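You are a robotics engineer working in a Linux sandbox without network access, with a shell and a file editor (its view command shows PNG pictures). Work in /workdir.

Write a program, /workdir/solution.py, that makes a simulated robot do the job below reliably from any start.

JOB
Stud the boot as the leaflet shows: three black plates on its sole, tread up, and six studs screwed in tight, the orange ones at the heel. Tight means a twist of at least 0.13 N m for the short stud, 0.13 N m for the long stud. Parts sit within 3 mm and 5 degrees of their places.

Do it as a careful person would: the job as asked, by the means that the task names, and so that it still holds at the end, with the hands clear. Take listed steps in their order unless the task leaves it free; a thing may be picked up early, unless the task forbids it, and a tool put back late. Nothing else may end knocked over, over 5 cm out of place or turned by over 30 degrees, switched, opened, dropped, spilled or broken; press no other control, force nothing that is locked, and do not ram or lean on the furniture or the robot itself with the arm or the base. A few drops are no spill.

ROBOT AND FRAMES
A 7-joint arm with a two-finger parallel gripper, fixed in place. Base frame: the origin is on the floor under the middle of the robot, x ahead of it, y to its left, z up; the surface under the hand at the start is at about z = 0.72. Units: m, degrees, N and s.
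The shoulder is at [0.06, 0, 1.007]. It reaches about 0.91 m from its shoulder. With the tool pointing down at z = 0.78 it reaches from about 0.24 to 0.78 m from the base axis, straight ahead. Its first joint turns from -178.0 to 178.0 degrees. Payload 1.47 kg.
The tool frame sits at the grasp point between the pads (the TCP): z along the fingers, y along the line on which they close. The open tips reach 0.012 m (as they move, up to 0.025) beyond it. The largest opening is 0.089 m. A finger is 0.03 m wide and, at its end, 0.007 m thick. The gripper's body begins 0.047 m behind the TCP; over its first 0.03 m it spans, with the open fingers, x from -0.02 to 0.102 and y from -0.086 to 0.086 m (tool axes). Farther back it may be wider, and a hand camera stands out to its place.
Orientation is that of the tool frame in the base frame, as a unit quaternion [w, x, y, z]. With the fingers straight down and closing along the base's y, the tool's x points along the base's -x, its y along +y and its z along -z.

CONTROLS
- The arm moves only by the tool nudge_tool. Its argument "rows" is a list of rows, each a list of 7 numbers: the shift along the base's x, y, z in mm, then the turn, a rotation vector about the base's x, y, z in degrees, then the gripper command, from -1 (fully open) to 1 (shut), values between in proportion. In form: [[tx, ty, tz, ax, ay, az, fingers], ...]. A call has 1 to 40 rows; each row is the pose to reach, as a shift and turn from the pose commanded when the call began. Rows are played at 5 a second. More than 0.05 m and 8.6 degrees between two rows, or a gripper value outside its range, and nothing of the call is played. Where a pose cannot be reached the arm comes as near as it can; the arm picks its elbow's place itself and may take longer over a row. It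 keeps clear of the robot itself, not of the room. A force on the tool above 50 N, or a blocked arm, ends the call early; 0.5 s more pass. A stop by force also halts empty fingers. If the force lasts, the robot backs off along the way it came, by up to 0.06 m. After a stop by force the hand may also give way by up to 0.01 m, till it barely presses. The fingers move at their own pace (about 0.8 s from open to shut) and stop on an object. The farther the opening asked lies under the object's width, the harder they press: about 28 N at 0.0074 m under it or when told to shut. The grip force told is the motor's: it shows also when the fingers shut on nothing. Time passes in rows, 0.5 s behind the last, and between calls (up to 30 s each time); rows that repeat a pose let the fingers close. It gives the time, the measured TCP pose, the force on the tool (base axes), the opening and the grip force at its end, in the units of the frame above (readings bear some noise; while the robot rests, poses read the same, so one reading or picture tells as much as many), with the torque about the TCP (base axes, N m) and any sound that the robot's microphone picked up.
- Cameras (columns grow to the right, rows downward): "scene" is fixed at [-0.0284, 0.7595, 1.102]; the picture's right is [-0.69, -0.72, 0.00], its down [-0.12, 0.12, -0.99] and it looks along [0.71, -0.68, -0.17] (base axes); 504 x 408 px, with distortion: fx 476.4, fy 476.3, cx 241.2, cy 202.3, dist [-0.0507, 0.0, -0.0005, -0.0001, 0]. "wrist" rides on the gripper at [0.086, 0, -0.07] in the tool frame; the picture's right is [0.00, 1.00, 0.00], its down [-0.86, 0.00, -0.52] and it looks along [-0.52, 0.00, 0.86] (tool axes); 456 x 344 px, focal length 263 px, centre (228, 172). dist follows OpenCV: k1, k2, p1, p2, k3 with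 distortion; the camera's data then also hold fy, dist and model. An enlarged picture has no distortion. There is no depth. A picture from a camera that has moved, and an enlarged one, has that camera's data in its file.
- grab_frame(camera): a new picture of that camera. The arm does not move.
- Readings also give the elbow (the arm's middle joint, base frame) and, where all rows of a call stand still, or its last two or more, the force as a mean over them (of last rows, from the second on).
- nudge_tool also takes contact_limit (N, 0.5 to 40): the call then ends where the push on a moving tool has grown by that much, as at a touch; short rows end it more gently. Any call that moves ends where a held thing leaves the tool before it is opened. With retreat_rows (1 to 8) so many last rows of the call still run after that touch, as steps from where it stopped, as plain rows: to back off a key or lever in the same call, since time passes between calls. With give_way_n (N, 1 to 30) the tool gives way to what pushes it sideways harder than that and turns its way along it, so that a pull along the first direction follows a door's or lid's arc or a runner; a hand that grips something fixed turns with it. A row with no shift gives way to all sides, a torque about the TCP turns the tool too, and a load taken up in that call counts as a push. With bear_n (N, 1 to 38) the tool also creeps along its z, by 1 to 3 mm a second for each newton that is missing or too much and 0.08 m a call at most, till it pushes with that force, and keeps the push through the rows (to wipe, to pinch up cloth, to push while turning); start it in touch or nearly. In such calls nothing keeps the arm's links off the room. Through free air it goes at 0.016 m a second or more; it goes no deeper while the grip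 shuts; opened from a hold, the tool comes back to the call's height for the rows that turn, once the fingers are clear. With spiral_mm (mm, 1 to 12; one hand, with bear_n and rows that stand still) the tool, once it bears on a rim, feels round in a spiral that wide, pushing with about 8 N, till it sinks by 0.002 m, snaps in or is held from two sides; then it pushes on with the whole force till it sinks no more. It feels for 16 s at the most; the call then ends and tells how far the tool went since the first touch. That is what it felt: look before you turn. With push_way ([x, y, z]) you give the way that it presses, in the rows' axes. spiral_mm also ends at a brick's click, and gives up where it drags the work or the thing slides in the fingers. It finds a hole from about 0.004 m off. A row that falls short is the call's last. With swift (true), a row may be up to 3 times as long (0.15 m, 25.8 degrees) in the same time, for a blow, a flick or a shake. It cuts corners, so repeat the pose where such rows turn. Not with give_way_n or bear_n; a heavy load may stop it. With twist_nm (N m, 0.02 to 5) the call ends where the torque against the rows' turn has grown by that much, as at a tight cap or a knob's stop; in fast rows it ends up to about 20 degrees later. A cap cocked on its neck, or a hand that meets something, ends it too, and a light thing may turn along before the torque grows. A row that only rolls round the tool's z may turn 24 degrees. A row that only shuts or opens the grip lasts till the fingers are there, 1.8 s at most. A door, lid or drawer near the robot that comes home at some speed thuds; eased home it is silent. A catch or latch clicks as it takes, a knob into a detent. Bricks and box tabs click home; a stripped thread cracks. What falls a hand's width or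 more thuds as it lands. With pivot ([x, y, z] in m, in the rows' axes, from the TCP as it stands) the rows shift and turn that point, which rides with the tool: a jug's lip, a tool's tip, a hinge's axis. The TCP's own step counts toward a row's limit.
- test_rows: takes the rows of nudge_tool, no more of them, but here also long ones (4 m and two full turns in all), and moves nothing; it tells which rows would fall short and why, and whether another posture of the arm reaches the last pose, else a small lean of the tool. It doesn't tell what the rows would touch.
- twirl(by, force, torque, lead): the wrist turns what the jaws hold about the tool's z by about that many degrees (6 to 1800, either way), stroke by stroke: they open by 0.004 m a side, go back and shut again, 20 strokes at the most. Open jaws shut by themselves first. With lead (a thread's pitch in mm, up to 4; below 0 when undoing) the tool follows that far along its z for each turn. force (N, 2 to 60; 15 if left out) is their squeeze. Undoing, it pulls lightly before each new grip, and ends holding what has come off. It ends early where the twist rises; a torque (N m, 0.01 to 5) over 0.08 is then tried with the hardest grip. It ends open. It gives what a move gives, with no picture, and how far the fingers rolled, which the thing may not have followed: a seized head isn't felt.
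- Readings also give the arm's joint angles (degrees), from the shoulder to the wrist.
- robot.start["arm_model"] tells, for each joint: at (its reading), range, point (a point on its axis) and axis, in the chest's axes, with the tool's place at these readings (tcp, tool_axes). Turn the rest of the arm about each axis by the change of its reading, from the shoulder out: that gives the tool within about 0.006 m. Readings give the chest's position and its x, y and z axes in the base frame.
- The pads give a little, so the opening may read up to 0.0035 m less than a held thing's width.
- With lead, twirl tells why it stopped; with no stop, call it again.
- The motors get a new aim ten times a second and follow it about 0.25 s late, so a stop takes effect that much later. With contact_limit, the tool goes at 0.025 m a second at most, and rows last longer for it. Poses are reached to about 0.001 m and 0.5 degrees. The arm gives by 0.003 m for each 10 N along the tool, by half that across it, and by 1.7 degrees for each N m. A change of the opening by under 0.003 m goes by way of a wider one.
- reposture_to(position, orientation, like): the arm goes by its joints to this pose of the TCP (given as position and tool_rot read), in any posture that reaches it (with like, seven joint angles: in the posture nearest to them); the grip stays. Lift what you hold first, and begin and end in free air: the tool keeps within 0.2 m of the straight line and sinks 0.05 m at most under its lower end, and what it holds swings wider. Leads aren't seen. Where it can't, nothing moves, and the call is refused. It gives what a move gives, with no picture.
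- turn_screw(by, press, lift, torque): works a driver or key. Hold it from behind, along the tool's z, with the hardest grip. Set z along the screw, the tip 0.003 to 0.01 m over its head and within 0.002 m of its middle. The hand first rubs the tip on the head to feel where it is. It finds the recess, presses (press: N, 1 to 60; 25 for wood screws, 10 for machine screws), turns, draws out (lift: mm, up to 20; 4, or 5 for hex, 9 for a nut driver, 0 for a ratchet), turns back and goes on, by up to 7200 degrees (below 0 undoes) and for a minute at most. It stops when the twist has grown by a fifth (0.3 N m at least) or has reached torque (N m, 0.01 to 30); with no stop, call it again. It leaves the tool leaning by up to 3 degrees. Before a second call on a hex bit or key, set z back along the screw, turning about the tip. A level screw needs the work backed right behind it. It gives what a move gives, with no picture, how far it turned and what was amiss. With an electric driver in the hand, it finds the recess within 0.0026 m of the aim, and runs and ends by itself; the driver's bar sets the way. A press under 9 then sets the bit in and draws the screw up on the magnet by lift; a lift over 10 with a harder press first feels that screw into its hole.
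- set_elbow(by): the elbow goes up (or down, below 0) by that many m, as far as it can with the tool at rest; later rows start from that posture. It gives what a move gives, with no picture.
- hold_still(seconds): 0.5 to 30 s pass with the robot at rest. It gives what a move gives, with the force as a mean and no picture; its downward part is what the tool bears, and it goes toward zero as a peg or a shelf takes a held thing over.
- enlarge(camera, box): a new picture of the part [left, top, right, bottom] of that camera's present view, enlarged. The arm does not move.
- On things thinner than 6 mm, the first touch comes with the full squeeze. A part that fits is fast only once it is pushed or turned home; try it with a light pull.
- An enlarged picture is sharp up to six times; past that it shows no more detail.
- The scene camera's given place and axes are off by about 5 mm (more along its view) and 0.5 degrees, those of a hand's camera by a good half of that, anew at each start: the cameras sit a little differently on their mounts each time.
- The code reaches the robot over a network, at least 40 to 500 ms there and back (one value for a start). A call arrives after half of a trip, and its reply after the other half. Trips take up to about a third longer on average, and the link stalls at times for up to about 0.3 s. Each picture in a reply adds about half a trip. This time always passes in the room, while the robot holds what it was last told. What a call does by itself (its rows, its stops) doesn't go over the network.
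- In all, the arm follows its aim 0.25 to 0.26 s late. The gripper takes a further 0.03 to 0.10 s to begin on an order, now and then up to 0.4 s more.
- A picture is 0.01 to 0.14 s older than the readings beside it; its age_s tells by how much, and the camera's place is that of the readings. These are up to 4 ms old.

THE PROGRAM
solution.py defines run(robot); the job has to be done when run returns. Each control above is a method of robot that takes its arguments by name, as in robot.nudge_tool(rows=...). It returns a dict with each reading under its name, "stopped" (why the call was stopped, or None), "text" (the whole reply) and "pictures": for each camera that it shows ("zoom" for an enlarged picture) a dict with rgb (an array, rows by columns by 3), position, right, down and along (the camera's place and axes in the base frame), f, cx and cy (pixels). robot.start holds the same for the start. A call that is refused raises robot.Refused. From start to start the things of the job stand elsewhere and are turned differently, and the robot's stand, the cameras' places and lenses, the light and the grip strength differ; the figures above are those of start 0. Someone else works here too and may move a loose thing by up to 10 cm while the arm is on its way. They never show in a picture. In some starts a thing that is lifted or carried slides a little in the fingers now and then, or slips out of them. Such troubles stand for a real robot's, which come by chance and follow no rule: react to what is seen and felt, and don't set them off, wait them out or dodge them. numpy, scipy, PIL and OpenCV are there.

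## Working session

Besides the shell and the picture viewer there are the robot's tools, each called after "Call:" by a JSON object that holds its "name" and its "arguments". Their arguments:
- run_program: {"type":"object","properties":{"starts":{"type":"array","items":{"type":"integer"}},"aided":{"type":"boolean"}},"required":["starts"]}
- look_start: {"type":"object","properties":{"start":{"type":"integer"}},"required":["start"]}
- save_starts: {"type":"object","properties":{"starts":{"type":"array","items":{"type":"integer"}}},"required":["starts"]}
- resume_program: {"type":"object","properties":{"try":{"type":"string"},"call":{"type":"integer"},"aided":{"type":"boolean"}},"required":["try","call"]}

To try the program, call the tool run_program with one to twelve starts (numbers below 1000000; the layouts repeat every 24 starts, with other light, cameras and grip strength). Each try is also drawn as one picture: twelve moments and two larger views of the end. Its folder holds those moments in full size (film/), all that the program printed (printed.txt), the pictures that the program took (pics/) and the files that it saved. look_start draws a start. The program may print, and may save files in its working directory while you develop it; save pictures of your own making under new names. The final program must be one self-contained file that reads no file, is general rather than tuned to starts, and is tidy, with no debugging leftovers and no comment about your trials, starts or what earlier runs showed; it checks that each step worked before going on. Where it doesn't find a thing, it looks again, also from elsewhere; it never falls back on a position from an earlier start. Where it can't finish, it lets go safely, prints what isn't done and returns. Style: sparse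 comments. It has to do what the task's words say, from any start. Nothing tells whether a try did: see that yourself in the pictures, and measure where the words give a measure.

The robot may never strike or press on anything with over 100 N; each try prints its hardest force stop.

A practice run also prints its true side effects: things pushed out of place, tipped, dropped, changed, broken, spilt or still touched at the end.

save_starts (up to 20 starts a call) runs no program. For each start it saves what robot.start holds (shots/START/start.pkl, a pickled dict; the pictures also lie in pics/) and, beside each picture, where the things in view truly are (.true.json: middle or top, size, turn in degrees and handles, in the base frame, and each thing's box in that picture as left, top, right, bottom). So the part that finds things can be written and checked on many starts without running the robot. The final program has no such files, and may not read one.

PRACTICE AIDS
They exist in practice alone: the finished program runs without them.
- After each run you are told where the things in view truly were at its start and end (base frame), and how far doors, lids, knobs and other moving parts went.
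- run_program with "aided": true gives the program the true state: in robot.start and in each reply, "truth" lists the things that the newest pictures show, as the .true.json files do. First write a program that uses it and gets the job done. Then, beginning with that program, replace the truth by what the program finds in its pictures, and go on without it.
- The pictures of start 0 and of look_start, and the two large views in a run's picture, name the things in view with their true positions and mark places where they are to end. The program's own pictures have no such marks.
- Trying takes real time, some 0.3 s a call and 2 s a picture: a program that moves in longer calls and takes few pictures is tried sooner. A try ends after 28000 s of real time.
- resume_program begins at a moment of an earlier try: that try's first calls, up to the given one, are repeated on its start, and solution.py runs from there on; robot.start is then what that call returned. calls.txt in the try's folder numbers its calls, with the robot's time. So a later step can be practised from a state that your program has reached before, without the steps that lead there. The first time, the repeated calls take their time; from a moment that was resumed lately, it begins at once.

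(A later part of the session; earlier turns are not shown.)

View /workdir/pics/a.png

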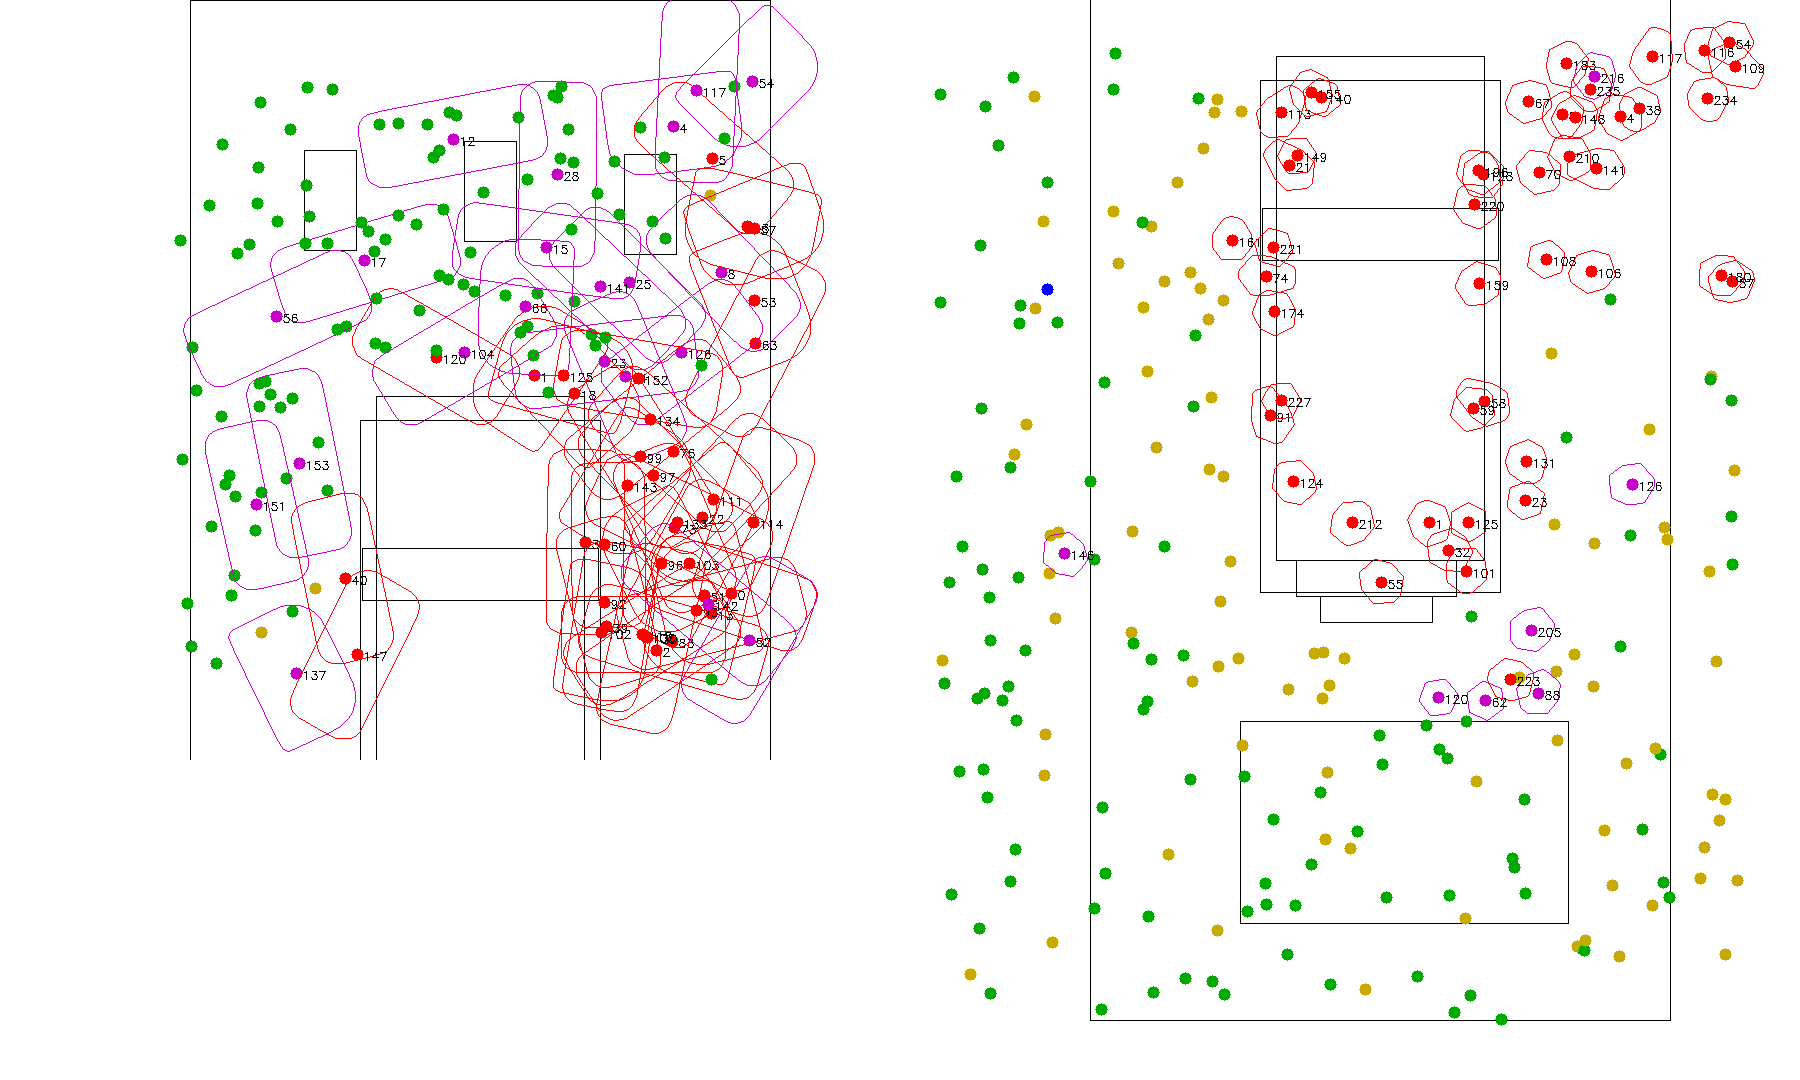

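```bash
cd /workdir; ls dev src; wc -l src/*.py
```

```text
dev:
base.py
build.py
cal.pkl
cover.py
e1.py
e2.py
e3.py
e4.py
e5.py
e6.py
fix0.npy
grid.py
kin.py
lib.py
log.sh
solution_v4_final.py
src_v1
src_v2
src_v3
src_v4
t1.py
t10.py
t2.py
t3.py
t4.py
t5.py
t6.py
t7.py
t8.py
t9.py
tight.py
v1.py
x1.py
x2.py
x3.py
x4.py
x5.py
x6.py

src:
a_common.py
b_view.py
c_shapes.py
d_fit.py
e_station.py
f_plan.py
g_grips.py
h_arm.py
i_job.py
z_dev.py
  134 src/a_common.py
  155 src/b_view.py
  132 src/c_shapes.py
   99 src/d_fit.py
  179 src/e_station.py
  162 src/f_plan.py
  255 src/g_grips.py
   95 src/h_arm.py
  483 src/i_job.py
   27 src/z_dev.py
 1721 total
```

```bash
cd /workdir; cp dev/solution_v4_final.py solution.py; cat src/a_common.py src/b_view.py src/c_shapes.py
```

```text
"""Studs the boot: heel, ball and toe plate, then the long and the short studs."""
import contextlib
import functools
import itertools
from dataclasses import dataclass

import cv2
import numpy as np
from scipy.ndimage import median_filter
from scipy.optimize import least_squares
from scipy.spatial.transform import Rotation

MM = 0.001
X, Y, Z = np.eye(3)
FULL_OPEN = 0.089

# The workstation in the boot's frame: y toward the heel, z up from the table.
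TABLE_Z = 0.72
MAT, RISER, BLOCK_TOP, SOLE, PLATE_TOP, RING = 0.011, 0.021, 0.023, 0.177, 0.185, 0.1839
BOARD = np.array([0.145, 0.34])
HOLES = np.array([[x, y, BLOCK_TOP] for x in (-0.05, 0.012, 0.074) for y in (-0.272, -0.21)])
SOCKETS = np.array([[mid + side * half, y, RING] for mid, half, y in (
    (-0.0002, 0.0215, 0.1022), (-0.0002, 0.02405, -0.0181), (-0.0026, 0.028, -0.0685)) for side in (-1, 1)])

SHANK, SHANK_R, HEX_HEIGHT, HEX_FLAT = 0.006, 0.003, 0.009, 0.0085


class Failed(Exception):
    """A step that did not work. The weight tells how little a new attempt promises."""

    def __init__(self, what, weight=1):
        super().__init__(what)
        self.weight = weight


def unit(v):
    v = np.asarray(v, float)
    return v / np.maximum(np.linalg.norm(v, axis=-1, keepdims=True), 1e-12)


def turn(degrees):
    return Rotation.from_rotvec(np.array(degrees, float), degrees=True).as_matrix()


def turn_of(R):
    return Rotation.from_matrix(np.array(R)).as_rotvec(degrees=True)


def heading(degrees):
    a = np.radians(degrees)
    return np.stack([np.cos(a), np.sin(a), 0 * a], -1)


def bearing(v):
    return np.degrees(np.arctan2(v[..., 1], v[..., 0]))


def angle(a, b):
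    return np.degrees(np.arccos(np.clip(unit(a) @ unit(b), -1, 1)))


def wrap(degrees):
    return (degrees + 180) % 360 - 180


def hand(yaw, lean=0.0):
    """Tool axes: the camera's side faces `yaw`, and the fingers lean that way from straight down."""
    return turn(np.multiply.outer(yaw, Z)) @ turn(np.multiply.outer(lean, -Y)) @ np.diag([1.0, -1.0, -1.0])


@dataclass(eq=False)
class Pose:
    """A position and axes, or a stack of them."""

    p: np.ndarray
    R: np.ndarray

    def __matmul__(self, other):
        if isinstance(other, Pose):
            return Pose(self @ other.p, self.R @ other.R)
        return self.p + (self.R @ np.asarray(other)[..., None])[..., 0]

    def __getitem__(self, index):
        return Pose(self.p[index], self.R[index])

    def inv(self):
        back = np.swapaxes(self.R, -1, -2)
        return Pose(-(back @ self.p[..., None])[..., 0], back)

    def shifted(self, by):
        p = self.p + by
        return Pose(p, np.broadcast_to(self.R, p.shape + (3,)))

    def turned(self, degrees, about=None):
        Q, about = turn(degrees), self.p if about is None else about
        return Pose(about + Q @ (self.p - about), Q @ self.R)

    def gap(self, other):
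        """Distance and angle to another pose."""
        return np.linalg.norm(other.p - self.p), np.linalg.norm(turn_of(other.R @ self.R.T))


def stacked(poses):
    return Pose(np.array([pose.p for pose in poses]), np.array([pose.R for pose in poses]))


def tip_reach(width):
    """How far the fingertips stand beyond the TCP at this opening."""
    return np.sqrt(0.055 ** 2 - (width / 2 - 0.009035) ** 2) - 0.03004


def hand_boxes(width, play=0.0):
    """The hand as boxes (low, high corner) in the tool frame, fingertips first. Fingers sweep `play` outward."""
    y, tip = width / 2 + play, tip_reach(width)
    paired = [((-0.016, width / 2, tip - 0.041), (0.016, y + 0.007, tip)),
              ((-0.009, y + 0.007, tip - 0.042), (0.009, y + 0.013, tip - 0.009)),
              ((-0.015, y + 0.003, tip - 0.066), (0.015, y + 0.021, tip - 0.040)),
              ((-0.007, y + 0.015, tip - 0.072), (0.007, y + 0.034, tip - 0.050)),
              ((-0.007, 0.045, -0.085), (0.007, 0.057 + 0.67 * y, tip - 0.062))]
    boxes = [box for lo, hi in paired
             for box in ((lo, hi), ((lo[0], -hi[1], lo[2]), (hi[0], -lo[1], hi[2])))]
    boxes += [((-0.026, -0.051, -0.08), (0.026, 0.051, -0.047)),
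              ((-0.037, -0.051, -0.16), (0.037, 0.051, -0.08)),
              ((-0.045, -0.048, -0.29), (0.045, 0.048, -0.16)),
              ((-0.059, -0.018, -0.122), (-0.034, 0.018, -0.083)),
              ((0.072, -0.017, -0.104), (0.11, 0.017, -0.066)),
              ((0.035, -0.006, -0.13), (0.075, 0.006, -0.092))]
    return np.array(boxes)


def corners(box):
    return np.array(list(itertools.product(*np.transpose(box))))


class View:
    """A picture of the wrist camera. `eye` is the camera's pose in the tool frame."""

    def __init__(self, picture, tool, width, eye):
        self.rgb = picture["rgb"].astype(np.float32)
        self.size = np.array(self.rgb.shape[1::-1])
        self.f, self.centre = picture["f"], np.array([picture["cx"], picture["cy"]]) - 0.5
        self.tool, self.camera = tool, tool @ eye
        self.hidden = np.zeros(self.rgb.shape[:2], np.uint8)
        self.hide(tool, hand_boxes(width)[:8])
        self.field = None

    def hide(self, frame, boxes):
        for box in boxes:
            outline = cv2.convexHull(self.pixel(frame @ corners(box)).round().astype(np.int32))
            cv2.fillConvexPoly(self.hidden, outline, 1)

    def pixel(self, points):
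        d = (np.asarray(points) - self.camera.p) @ self.camera.R
        return self.centre + self.f * d[..., :2] / np.maximum(d[..., 2:], 0.01)

    def on_level(self, pixels, z):
        xy = (np.asarray(pixels, float) - self.centre) / self.f
        ray = np.concatenate([xy, np.ones_like(xy[..., :1])], -1) @ self.camera.R.T
        return self.camera.p + ray * (z - self.camera.p[2]) / ray[..., 2:]

    def scale(self, point):
        """Pixels per metre at a point."""
        return self.f / ((point - self.camera.p) @ self.camera.R[:, 2])

    def sample(self, image, pixels):
        flat = np.asarray(pixels, np.float32).reshape(-1, pixels.shape[-2], 2)
        out = cv2.remap(image, flat, None, cv2.INTER_LINEAR, borderMode=cv2.BORDER_REPLICATE)
        return out.reshape(pixels.shape[:-1] + image.shape[2:])

    def shows(self, pixels):
        inside = ((pixels > 1) & (pixels < self.size - 2)).all(-1)
        u, v = np.moveaxis(np.clip(pixels, 0, self.size - 1).astype(int), -1, 0)
        return inside & (self.hidden[v, u] == 0)

    def plan(self, middle, half, step, axes=np.eye(3)):
        """The level through `middle` seen from straight above: colours, points and where it shows."""
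        xs, ys = (np.arange(-round(h / step), round(h / step) + 1) * step for h in np.broadcast_to(half, 2))
        points = middle + np.stack(np.meshgrid(xs, ys, [0.0], indexing="ij"), -1)[:, :, 0] @ axes.T
        pixels = self.pixel(points)
        return self.sample(self.rgb, pixels), points, self.shows(pixels)

    def edges(self):
        """Edge direction as a doubled angle; its length nears 1 at a crisp edge and stays low in soft shadows."""
        if self.field is None:
            image = cv2.GaussianBlur(np.log(self.rgb + 25), (0, 0), 0.8)
            gx, gy = (cv2.Sobel(image, cv2.CV_32F, *d, scale=1 / 8) for d in ((1, 0), (0, 1)))
            xx, yy, xy = (gx * gx).mean(2), (gy * gy).mean(2), (gx * gy).mean(2)
            power = xx + yy + 1e-12
            smooth = (gx * cv2.GaussianBlur(gx, (0, 0), 2.0) + gy * cv2.GaussianBlur(gy, (0, 0), 2.0)).mean(2)
            crisp = np.clip(2.2 * (1 - smooth / power), 0, 1)
            floor = max(6 * np.median(power), 1e-4)
            self.field = np.dstack([xx - yy, 2 * xy]) * (crisp / (power + floor))[..., None]
        return self.field


def blueness(rgb):
    return (rgb[..., 2] - rgb[..., 0]) / (rgb[..., 2] + rgb[..., 0] + 10)


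def find_board(view):
    """The blue board's pose (either end may be the heel's) and whether all of it shows."""
    below = np.append(view.camera.p[:2], TABLE_Z + MAT)
    rgb, points, shows = view.plan(below, 0.7, 0.003)
    mask = cv2.morphologyEx(((blueness(rgb) > 0.02) & shows).astype(np.uint8), cv2.MORPH_OPEN, np.ones((3, 3)))
    count, labels, stats, _ = cv2.connectedComponentsWithStats(mask)
    best = None
    for k in np.nonzero(stats[1:, 4] * 0.003 ** 2 > 0.02)[0] + 1:
        middle, sides, yaw = cv2.minAreaRect(points[labels == k][:, :2].astype(np.float32))
        misfit = np.abs(np.sort(sides) - 2 * BOARD + 0.008).max()
        if best is None or misfit < best[0]:
            best = misfit, Pose(np.append(middle, TABLE_Z), turn((yaw + 90 * (sides[0] > sides[1])) * Z))
    return (None, False) if best is None else (best[1], best[0] < 0.025)


def ring_match(view, middle, half, step):
    """How well each point of a level matches the brass rim of a socket."""
    pad = round(0.008 / step)
    rgb, points, shows = view.plan(middle, np.add(half, pad * step), step)
    hue = (rgb[..., 1] - rgb[..., 2]) / (np.abs(rgb[..., 0] - rgb[..., 2]) + 10)
    brown = blueness(rgb) < -0.3
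    hue = np.clip(hue - np.median(hue[brown] if brown.any() else hue), 0, 0.14) * (blueness(rgb) < -0.15)
    radius = np.hypot(*np.mgrid[-pad:pad + 1, -pad:pad + 1]) * step
    rim = np.clip((0.0058 - radius) / 0.0004 + 0.5, 0, 1) * np.clip((radius - 0.0032) / 0.0004 + 0.5, 0, 1)
    match = cv2.matchTemplate(hue.astype(np.float32), rim.astype(np.float32), cv2.TM_CCOEFF_NORMED)
    whole = cv2.erode(shows.astype(np.uint8), (radius < 0.007).astype(np.uint8))[pad:-pad, pad:-pad]
    return np.nan_to_num(match) * whole, points[pad:-pad, pad:-pad]


def find_ring(view, near, within=0.008):
    """The middle of a socket's rim on the level of `near`, or None."""
    step = 0.0002
    match, points = ring_match(view, near, within, step)
    i, j = np.unravel_index(match.argmax(), match.shape)
    if match[i, j] < 0.55 or not (0 < i < len(match) - 1 and 0 < j < len(match) - 1):
        return None
    lines = match[i - 1:i + 2, j], match[i, j - 1:j + 2]
    if min(map(min, lines)) <= 0:
        return None
    return points[i, j] + step * np.array([(a - c) / (2 * (a + c - 2 * b) - 1e-9) for a, b, c in lines] + [0])


def find_boot(view, board):
    """The boot's frame from the pattern of its sockets, or None."""
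    step = 0.0005
    match, points = ring_match(view, board.p + RING * Z, 0.15, step)
    match = cv2.dilate(match, np.ones((5, 5)))
    shifts = np.stack(np.mgrid[-60:61, -60:61], -1).reshape(-1, 1, 2)
    best = 0.45, None
    for yaw in np.add.outer([0, 180], np.arange(-5, 5.1, 0.5)).ravel():
        R = turn(yaw * Z) @ board.R
        cells = shifts + np.round((SOCKETS @ R.T)[:, :2] / step).astype(int) + len(match) // 2
        score = match[cells[..., 0], cells[..., 1]].mean(1)
        if score.max() > best[0]:
            best = score.max(), Pose(board.p + np.append(shifts[score.argmax(), 0] * step, 0), R)
    return best[1]


def calibrate(views, eye, boot):
    """Fits the camera's pose on the hand and the boot's frame to the sockets in several views."""
    sightings = []
    for view in views:
        rings = [(k, find_ring(view, socket, 0.009)) for k, socket in enumerate(boot @ SOCKETS)]
        rings = [(k, view.pixel(ring)) for k, ring in rings if ring is not None]
        if len(rings) >= 3:
            sightings.append((view, *map(np.array, zip(*rings))))
    if len(sightings) < 4:
        raise Failed("the sockets show in too few views")

    def mounted(x):
        return eye @ Pose(x[:3] * MM, turn(x[3:6]))

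    def frame(x):
        return Pose(boot.p + x[6:9] * MM, turn(x[9] * Z) @ boot.R)

    def residuals(x):
        out = [x[:3] / 3, x[3:6] / 0.3, x[10:] / 0.15]
        for (view, which, pixels), wobble in zip(sightings, x[10:].reshape(-1, 3)):
            view.camera = view.tool.shifted(wobble * MM) @ mounted(x)
            error = view.pixel(frame(x) @ SOCKETS[which]) - pixels
            out.append(error.ravel() / view.scale(frame(x) @ (RING * Z)) / 0.0001)
        return np.concatenate(out)

    fit = least_squares(residuals, np.zeros(10 + 3 * len(sightings)), loss="soft_l1", f_scale=2)
    if np.median(np.abs(fit.fun[6:])) > 3:
        raise Failed("the views of the sockets do not agree")
    log("calibration", fit.x[:10].round(2), np.median(np.abs(fit.fun[6:])).round(2), np.abs(fit.x[10:]).max().round(2))  # DEV
    return mounted(fit.x), frame(fit.x)


def circle(radius, z, middle=(0.0, 0.0), span=(0, 360), spacing=0.0012):
    """Points on an arc about the z axis, and the steps between them."""
    n = max(3, round(radius * np.radians(span[1] - span[0]) / spacing))
    a = np.radians(span[0] + (np.arange(n) + 0.5) / n * (span[1] - span[0]))
    points = np.stack([middle[0] + radius * np.cos(a), middle[1] + radius * np.sin(a), np.full(n, z)], 1)
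    return points, np.stack([-np.sin(a), np.cos(a), 0 * a], 1) * radius * (a[1] - a[0])


def line(start, end, spacing=0.0012):
    along = np.subtract(end, start)
    n = max(2, round(np.linalg.norm(along) / spacing))
    return start + np.outer((np.arange(n) + 0.5) / n, along), np.tile(along / n, (n, 1))


def joined(curves):
    return tuple(np.concatenate(part) for part in zip(*curves))


class Shape:
    """A part's model. Subclasses give its edges, its solid and the ways it can rest."""

    DEPTHS = np.array([0.8, 1.6, 2.6, 4, 6, 8.5, 11.5, 15, 19]) * MM

    def outline(self, view, pose):
        """The edges that a camera sees: points (own frame), pixels, normals in the picture, lengths (m)."""
        eye = pose.inv() @ view.camera.p
        points, steps = self.edges(eye)
        behind = self.solid(points[:, None] + unit(eye - points)[:, None] * self.DEPTHS[:, None]).any(1)
        points, steps = points[~behind], steps[~behind]
        pixels = view.pixel(pose @ points)
        along = view.pixel(pose @ (points + steps)) - pixels
        return points, pixels, unit(along[:, ::-1] * [-1, 1]), np.linalg.norm(along, axis=1) / view.scale(pose.p)

    def resting(self, xy, R, level):
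        """The pose with these axes whose middle is over xy and whose lowest point is on a level."""
        shift = np.append(np.asarray(xy)[:2] - (R @ self.middle)[:2], level - (self.hull @ R[2]).min())
        return Pose(shift, R)

    def twins(self, pose):
        """The poses in which the part looks the same."""
        return [Pose(pose.p, pose.R @ turn(a * Z)) for a in range(0, 360, self.symmetry)]

    def like(self, pose, other):
        return min(self.twins(pose), key=lambda twin: twin.gap(other)[1])


class Stud(Shape):
    """Origin in the middle of the hexagon's underside, z toward the dome, x across flats."""

    symmetry = 60

    def __init__(self, name, top, tip_radius, orange, lying, tilts):
        self.name, self.top, self.orange, self.lying, self.tilts = name, top, orange, lying, (0, lying, *tilts, 180)
        self.middle = np.array([0, 0, (top - SHANK) / 2])
        self.cones = ((-SHANK + 0.0005, SHANK_R, 0, SHANK_R), (HEX_HEIGHT, 0.0081, top - 0.0006, tip_radius))
        corner = [HEX_FLAT / np.cos(np.pi / 6) * heading(30 + 60 * k) for k in range(7)]
        sides = [line(a + up * Z, b + up * Z) for a, b in zip(corner, corner[1:]) for up in (0, HEX_HEIGHT)]
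        sides += [line(a, a + HEX_HEIGHT * Z) for a in corner[:6]]
        rims = [circle(r, z) for z0, r0, z1, r1 in self.cones for z, r in ((z0, r0), (z1, r1))]
        self.fixed = joined(sides + rims)
        ends = [circle(SHANK_R - 0.0005, -SHANK)[0], circle(tip_radius - 0.001, top)[0]]
        self.hull = np.concatenate([self.fixed[0], *ends, corner, corner + HEX_HEIGHT * Z])
        self.flats = np.array([heading(60 * k) for k in range(3)])

    def edges(self, eye):
        curves = [self.fixed]
        for z0, r0, z1, r1 in self.cones:
            cosine = (r0 + (eye[2] - z0) * (r1 - r0) / (z1 - z0)) / (np.hypot(*eye[:2]) + 1e-9)
            for side in (-1, 1) if abs(cosine) < 1 else ():
                out = heading(bearing(eye) + side * np.degrees(np.arccos(cosine)))
                curves.append(line(r0 * out + z0 * Z, r1 * out + z1 * Z))
        return joined(curves)

    def solid(self, points, skin=0.0001):
        z, radius = points[..., 2], np.hypot(points[..., 0], points[..., 1])
        inside = (np.abs(points @ self.flats.T).max(-1) < HEX_FLAT - skin) & (z > skin) & (z < HEX_HEIGHT - skin)
        for z0, r0, z1, r1 in self.cones:
            inside |= (z > z0 + skin) & (z < z1 - skin) & (radius < r0 + (z - z0) * (r1 - r0) / (z1 - z0) - skin)
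        return inside

    def rests(self, propped):
        """Groups of axes in which the stud can lie, freely or propped: each group is one tilt at all headings."""
        return [[turn(yaw * Z) @ turn(tilt * Y) for yaw in np.arange(0, 360 if 0 < tilt < 180 else 60, 7.5)]
                for tilt in (range(15, 180, 15) if propped else self.tilts)]


class Slab(Shape):
    """A flat part with holes. Origin in the middle of its underside; `radii` round its -y and +y corners."""

    lying = 0

    def __init__(self, name, size, radii, holes, hole_radius):
        self.name, self.radii, self.hole_radius = name, radii, hole_radius
        self.symmetry = 180 if radii[0] == radii[1] else 360
        self.half, self.top = np.array(size[:2]) / 2, size[2]
        self.place = holes.mean(0) * [1, 1, 0]
        self.holes, self.middle = (holes - self.place)[:, :2], self.top / 2 * Z
        (x, y), curves = self.half, []
        for z in (0, self.top):
            for k, sign in enumerate(np.array([[1, 1], [-1, 1], [-1, -1], [1, -1]])):
                radius = radii[int(sign[1] > 0)]
                curves.append(circle(radius, z, sign * (self.half - radius), (90 * k, 90 * k + 90)))
            for side, radius in zip((-1, 1), radii):
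                curves.append(line([radius - x, side * y, z], [x - radius, side * y, z], 0.002))
                curves.append(line([side * x, radii[0] - y, z], [side * x, y - radii[1], z], 0.002))
            curves += [circle(hole_radius, z, hole) for hole in self.holes]
        self.fixed = joined(curves)
        self.hull = self.fixed[0]

    def edges(self, eye):
        return self.fixed

    def solid(self, points, skin=0.0001):
        radius = np.where(points[..., 1] > 0, self.radii[1], self.radii[0])
        beyond = np.maximum(np.abs(points[..., :2]) - self.half + radius[..., None], 0)
        to_hole = np.linalg.norm(points[..., None, :2] - self.holes, axis=-1).min(-1)
        return ((np.linalg.norm(beyond, axis=-1) < radius - skin) & (to_hole > self.hole_radius + skin)
                & (points[..., 2] > skin) & (points[..., 2] < self.top - skin))

    def rests(self, propped):
        tilts = [tilt * axis for tilt in (-36, -18, 18, 36) for axis in (X, Y)] + [-90 * X, 90 * X]
        return [[turn(yaw * Z) @ turn(tilt) for yaw in np.arange(0, self.symmetry, 4)]
                for tilt in (tilts if propped else [0 * X])]


PLATES = (Slab("heel plate", (0.067, 0.046, 0.008), (0.004, 0.018), SOCKETS[0:2], 0.00685),
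          Slab("ball plate", (0.082, 0.038, 0.008), (0.009, 0.009), SOCKETS[2:4], 0.00685),
          Slab("toe plate", (0.092, 0.038, 0.008), (0.009, 0.009), SOCKETS[4:6], 0.00685))
BLOCK = Slab("block", (0.164, 0.101, BLOCK_TOP - MAT), (0.0005, 0.0005), HOLES, 0.00365)
LONG = Stud("long stud", 0.0217, 0.0054, True, 103, (45,))
SHORT = Stud("short stud", 0.016, 0.006, False, 90, (45, 111))
STUDS = (LONG, SHORT)
```

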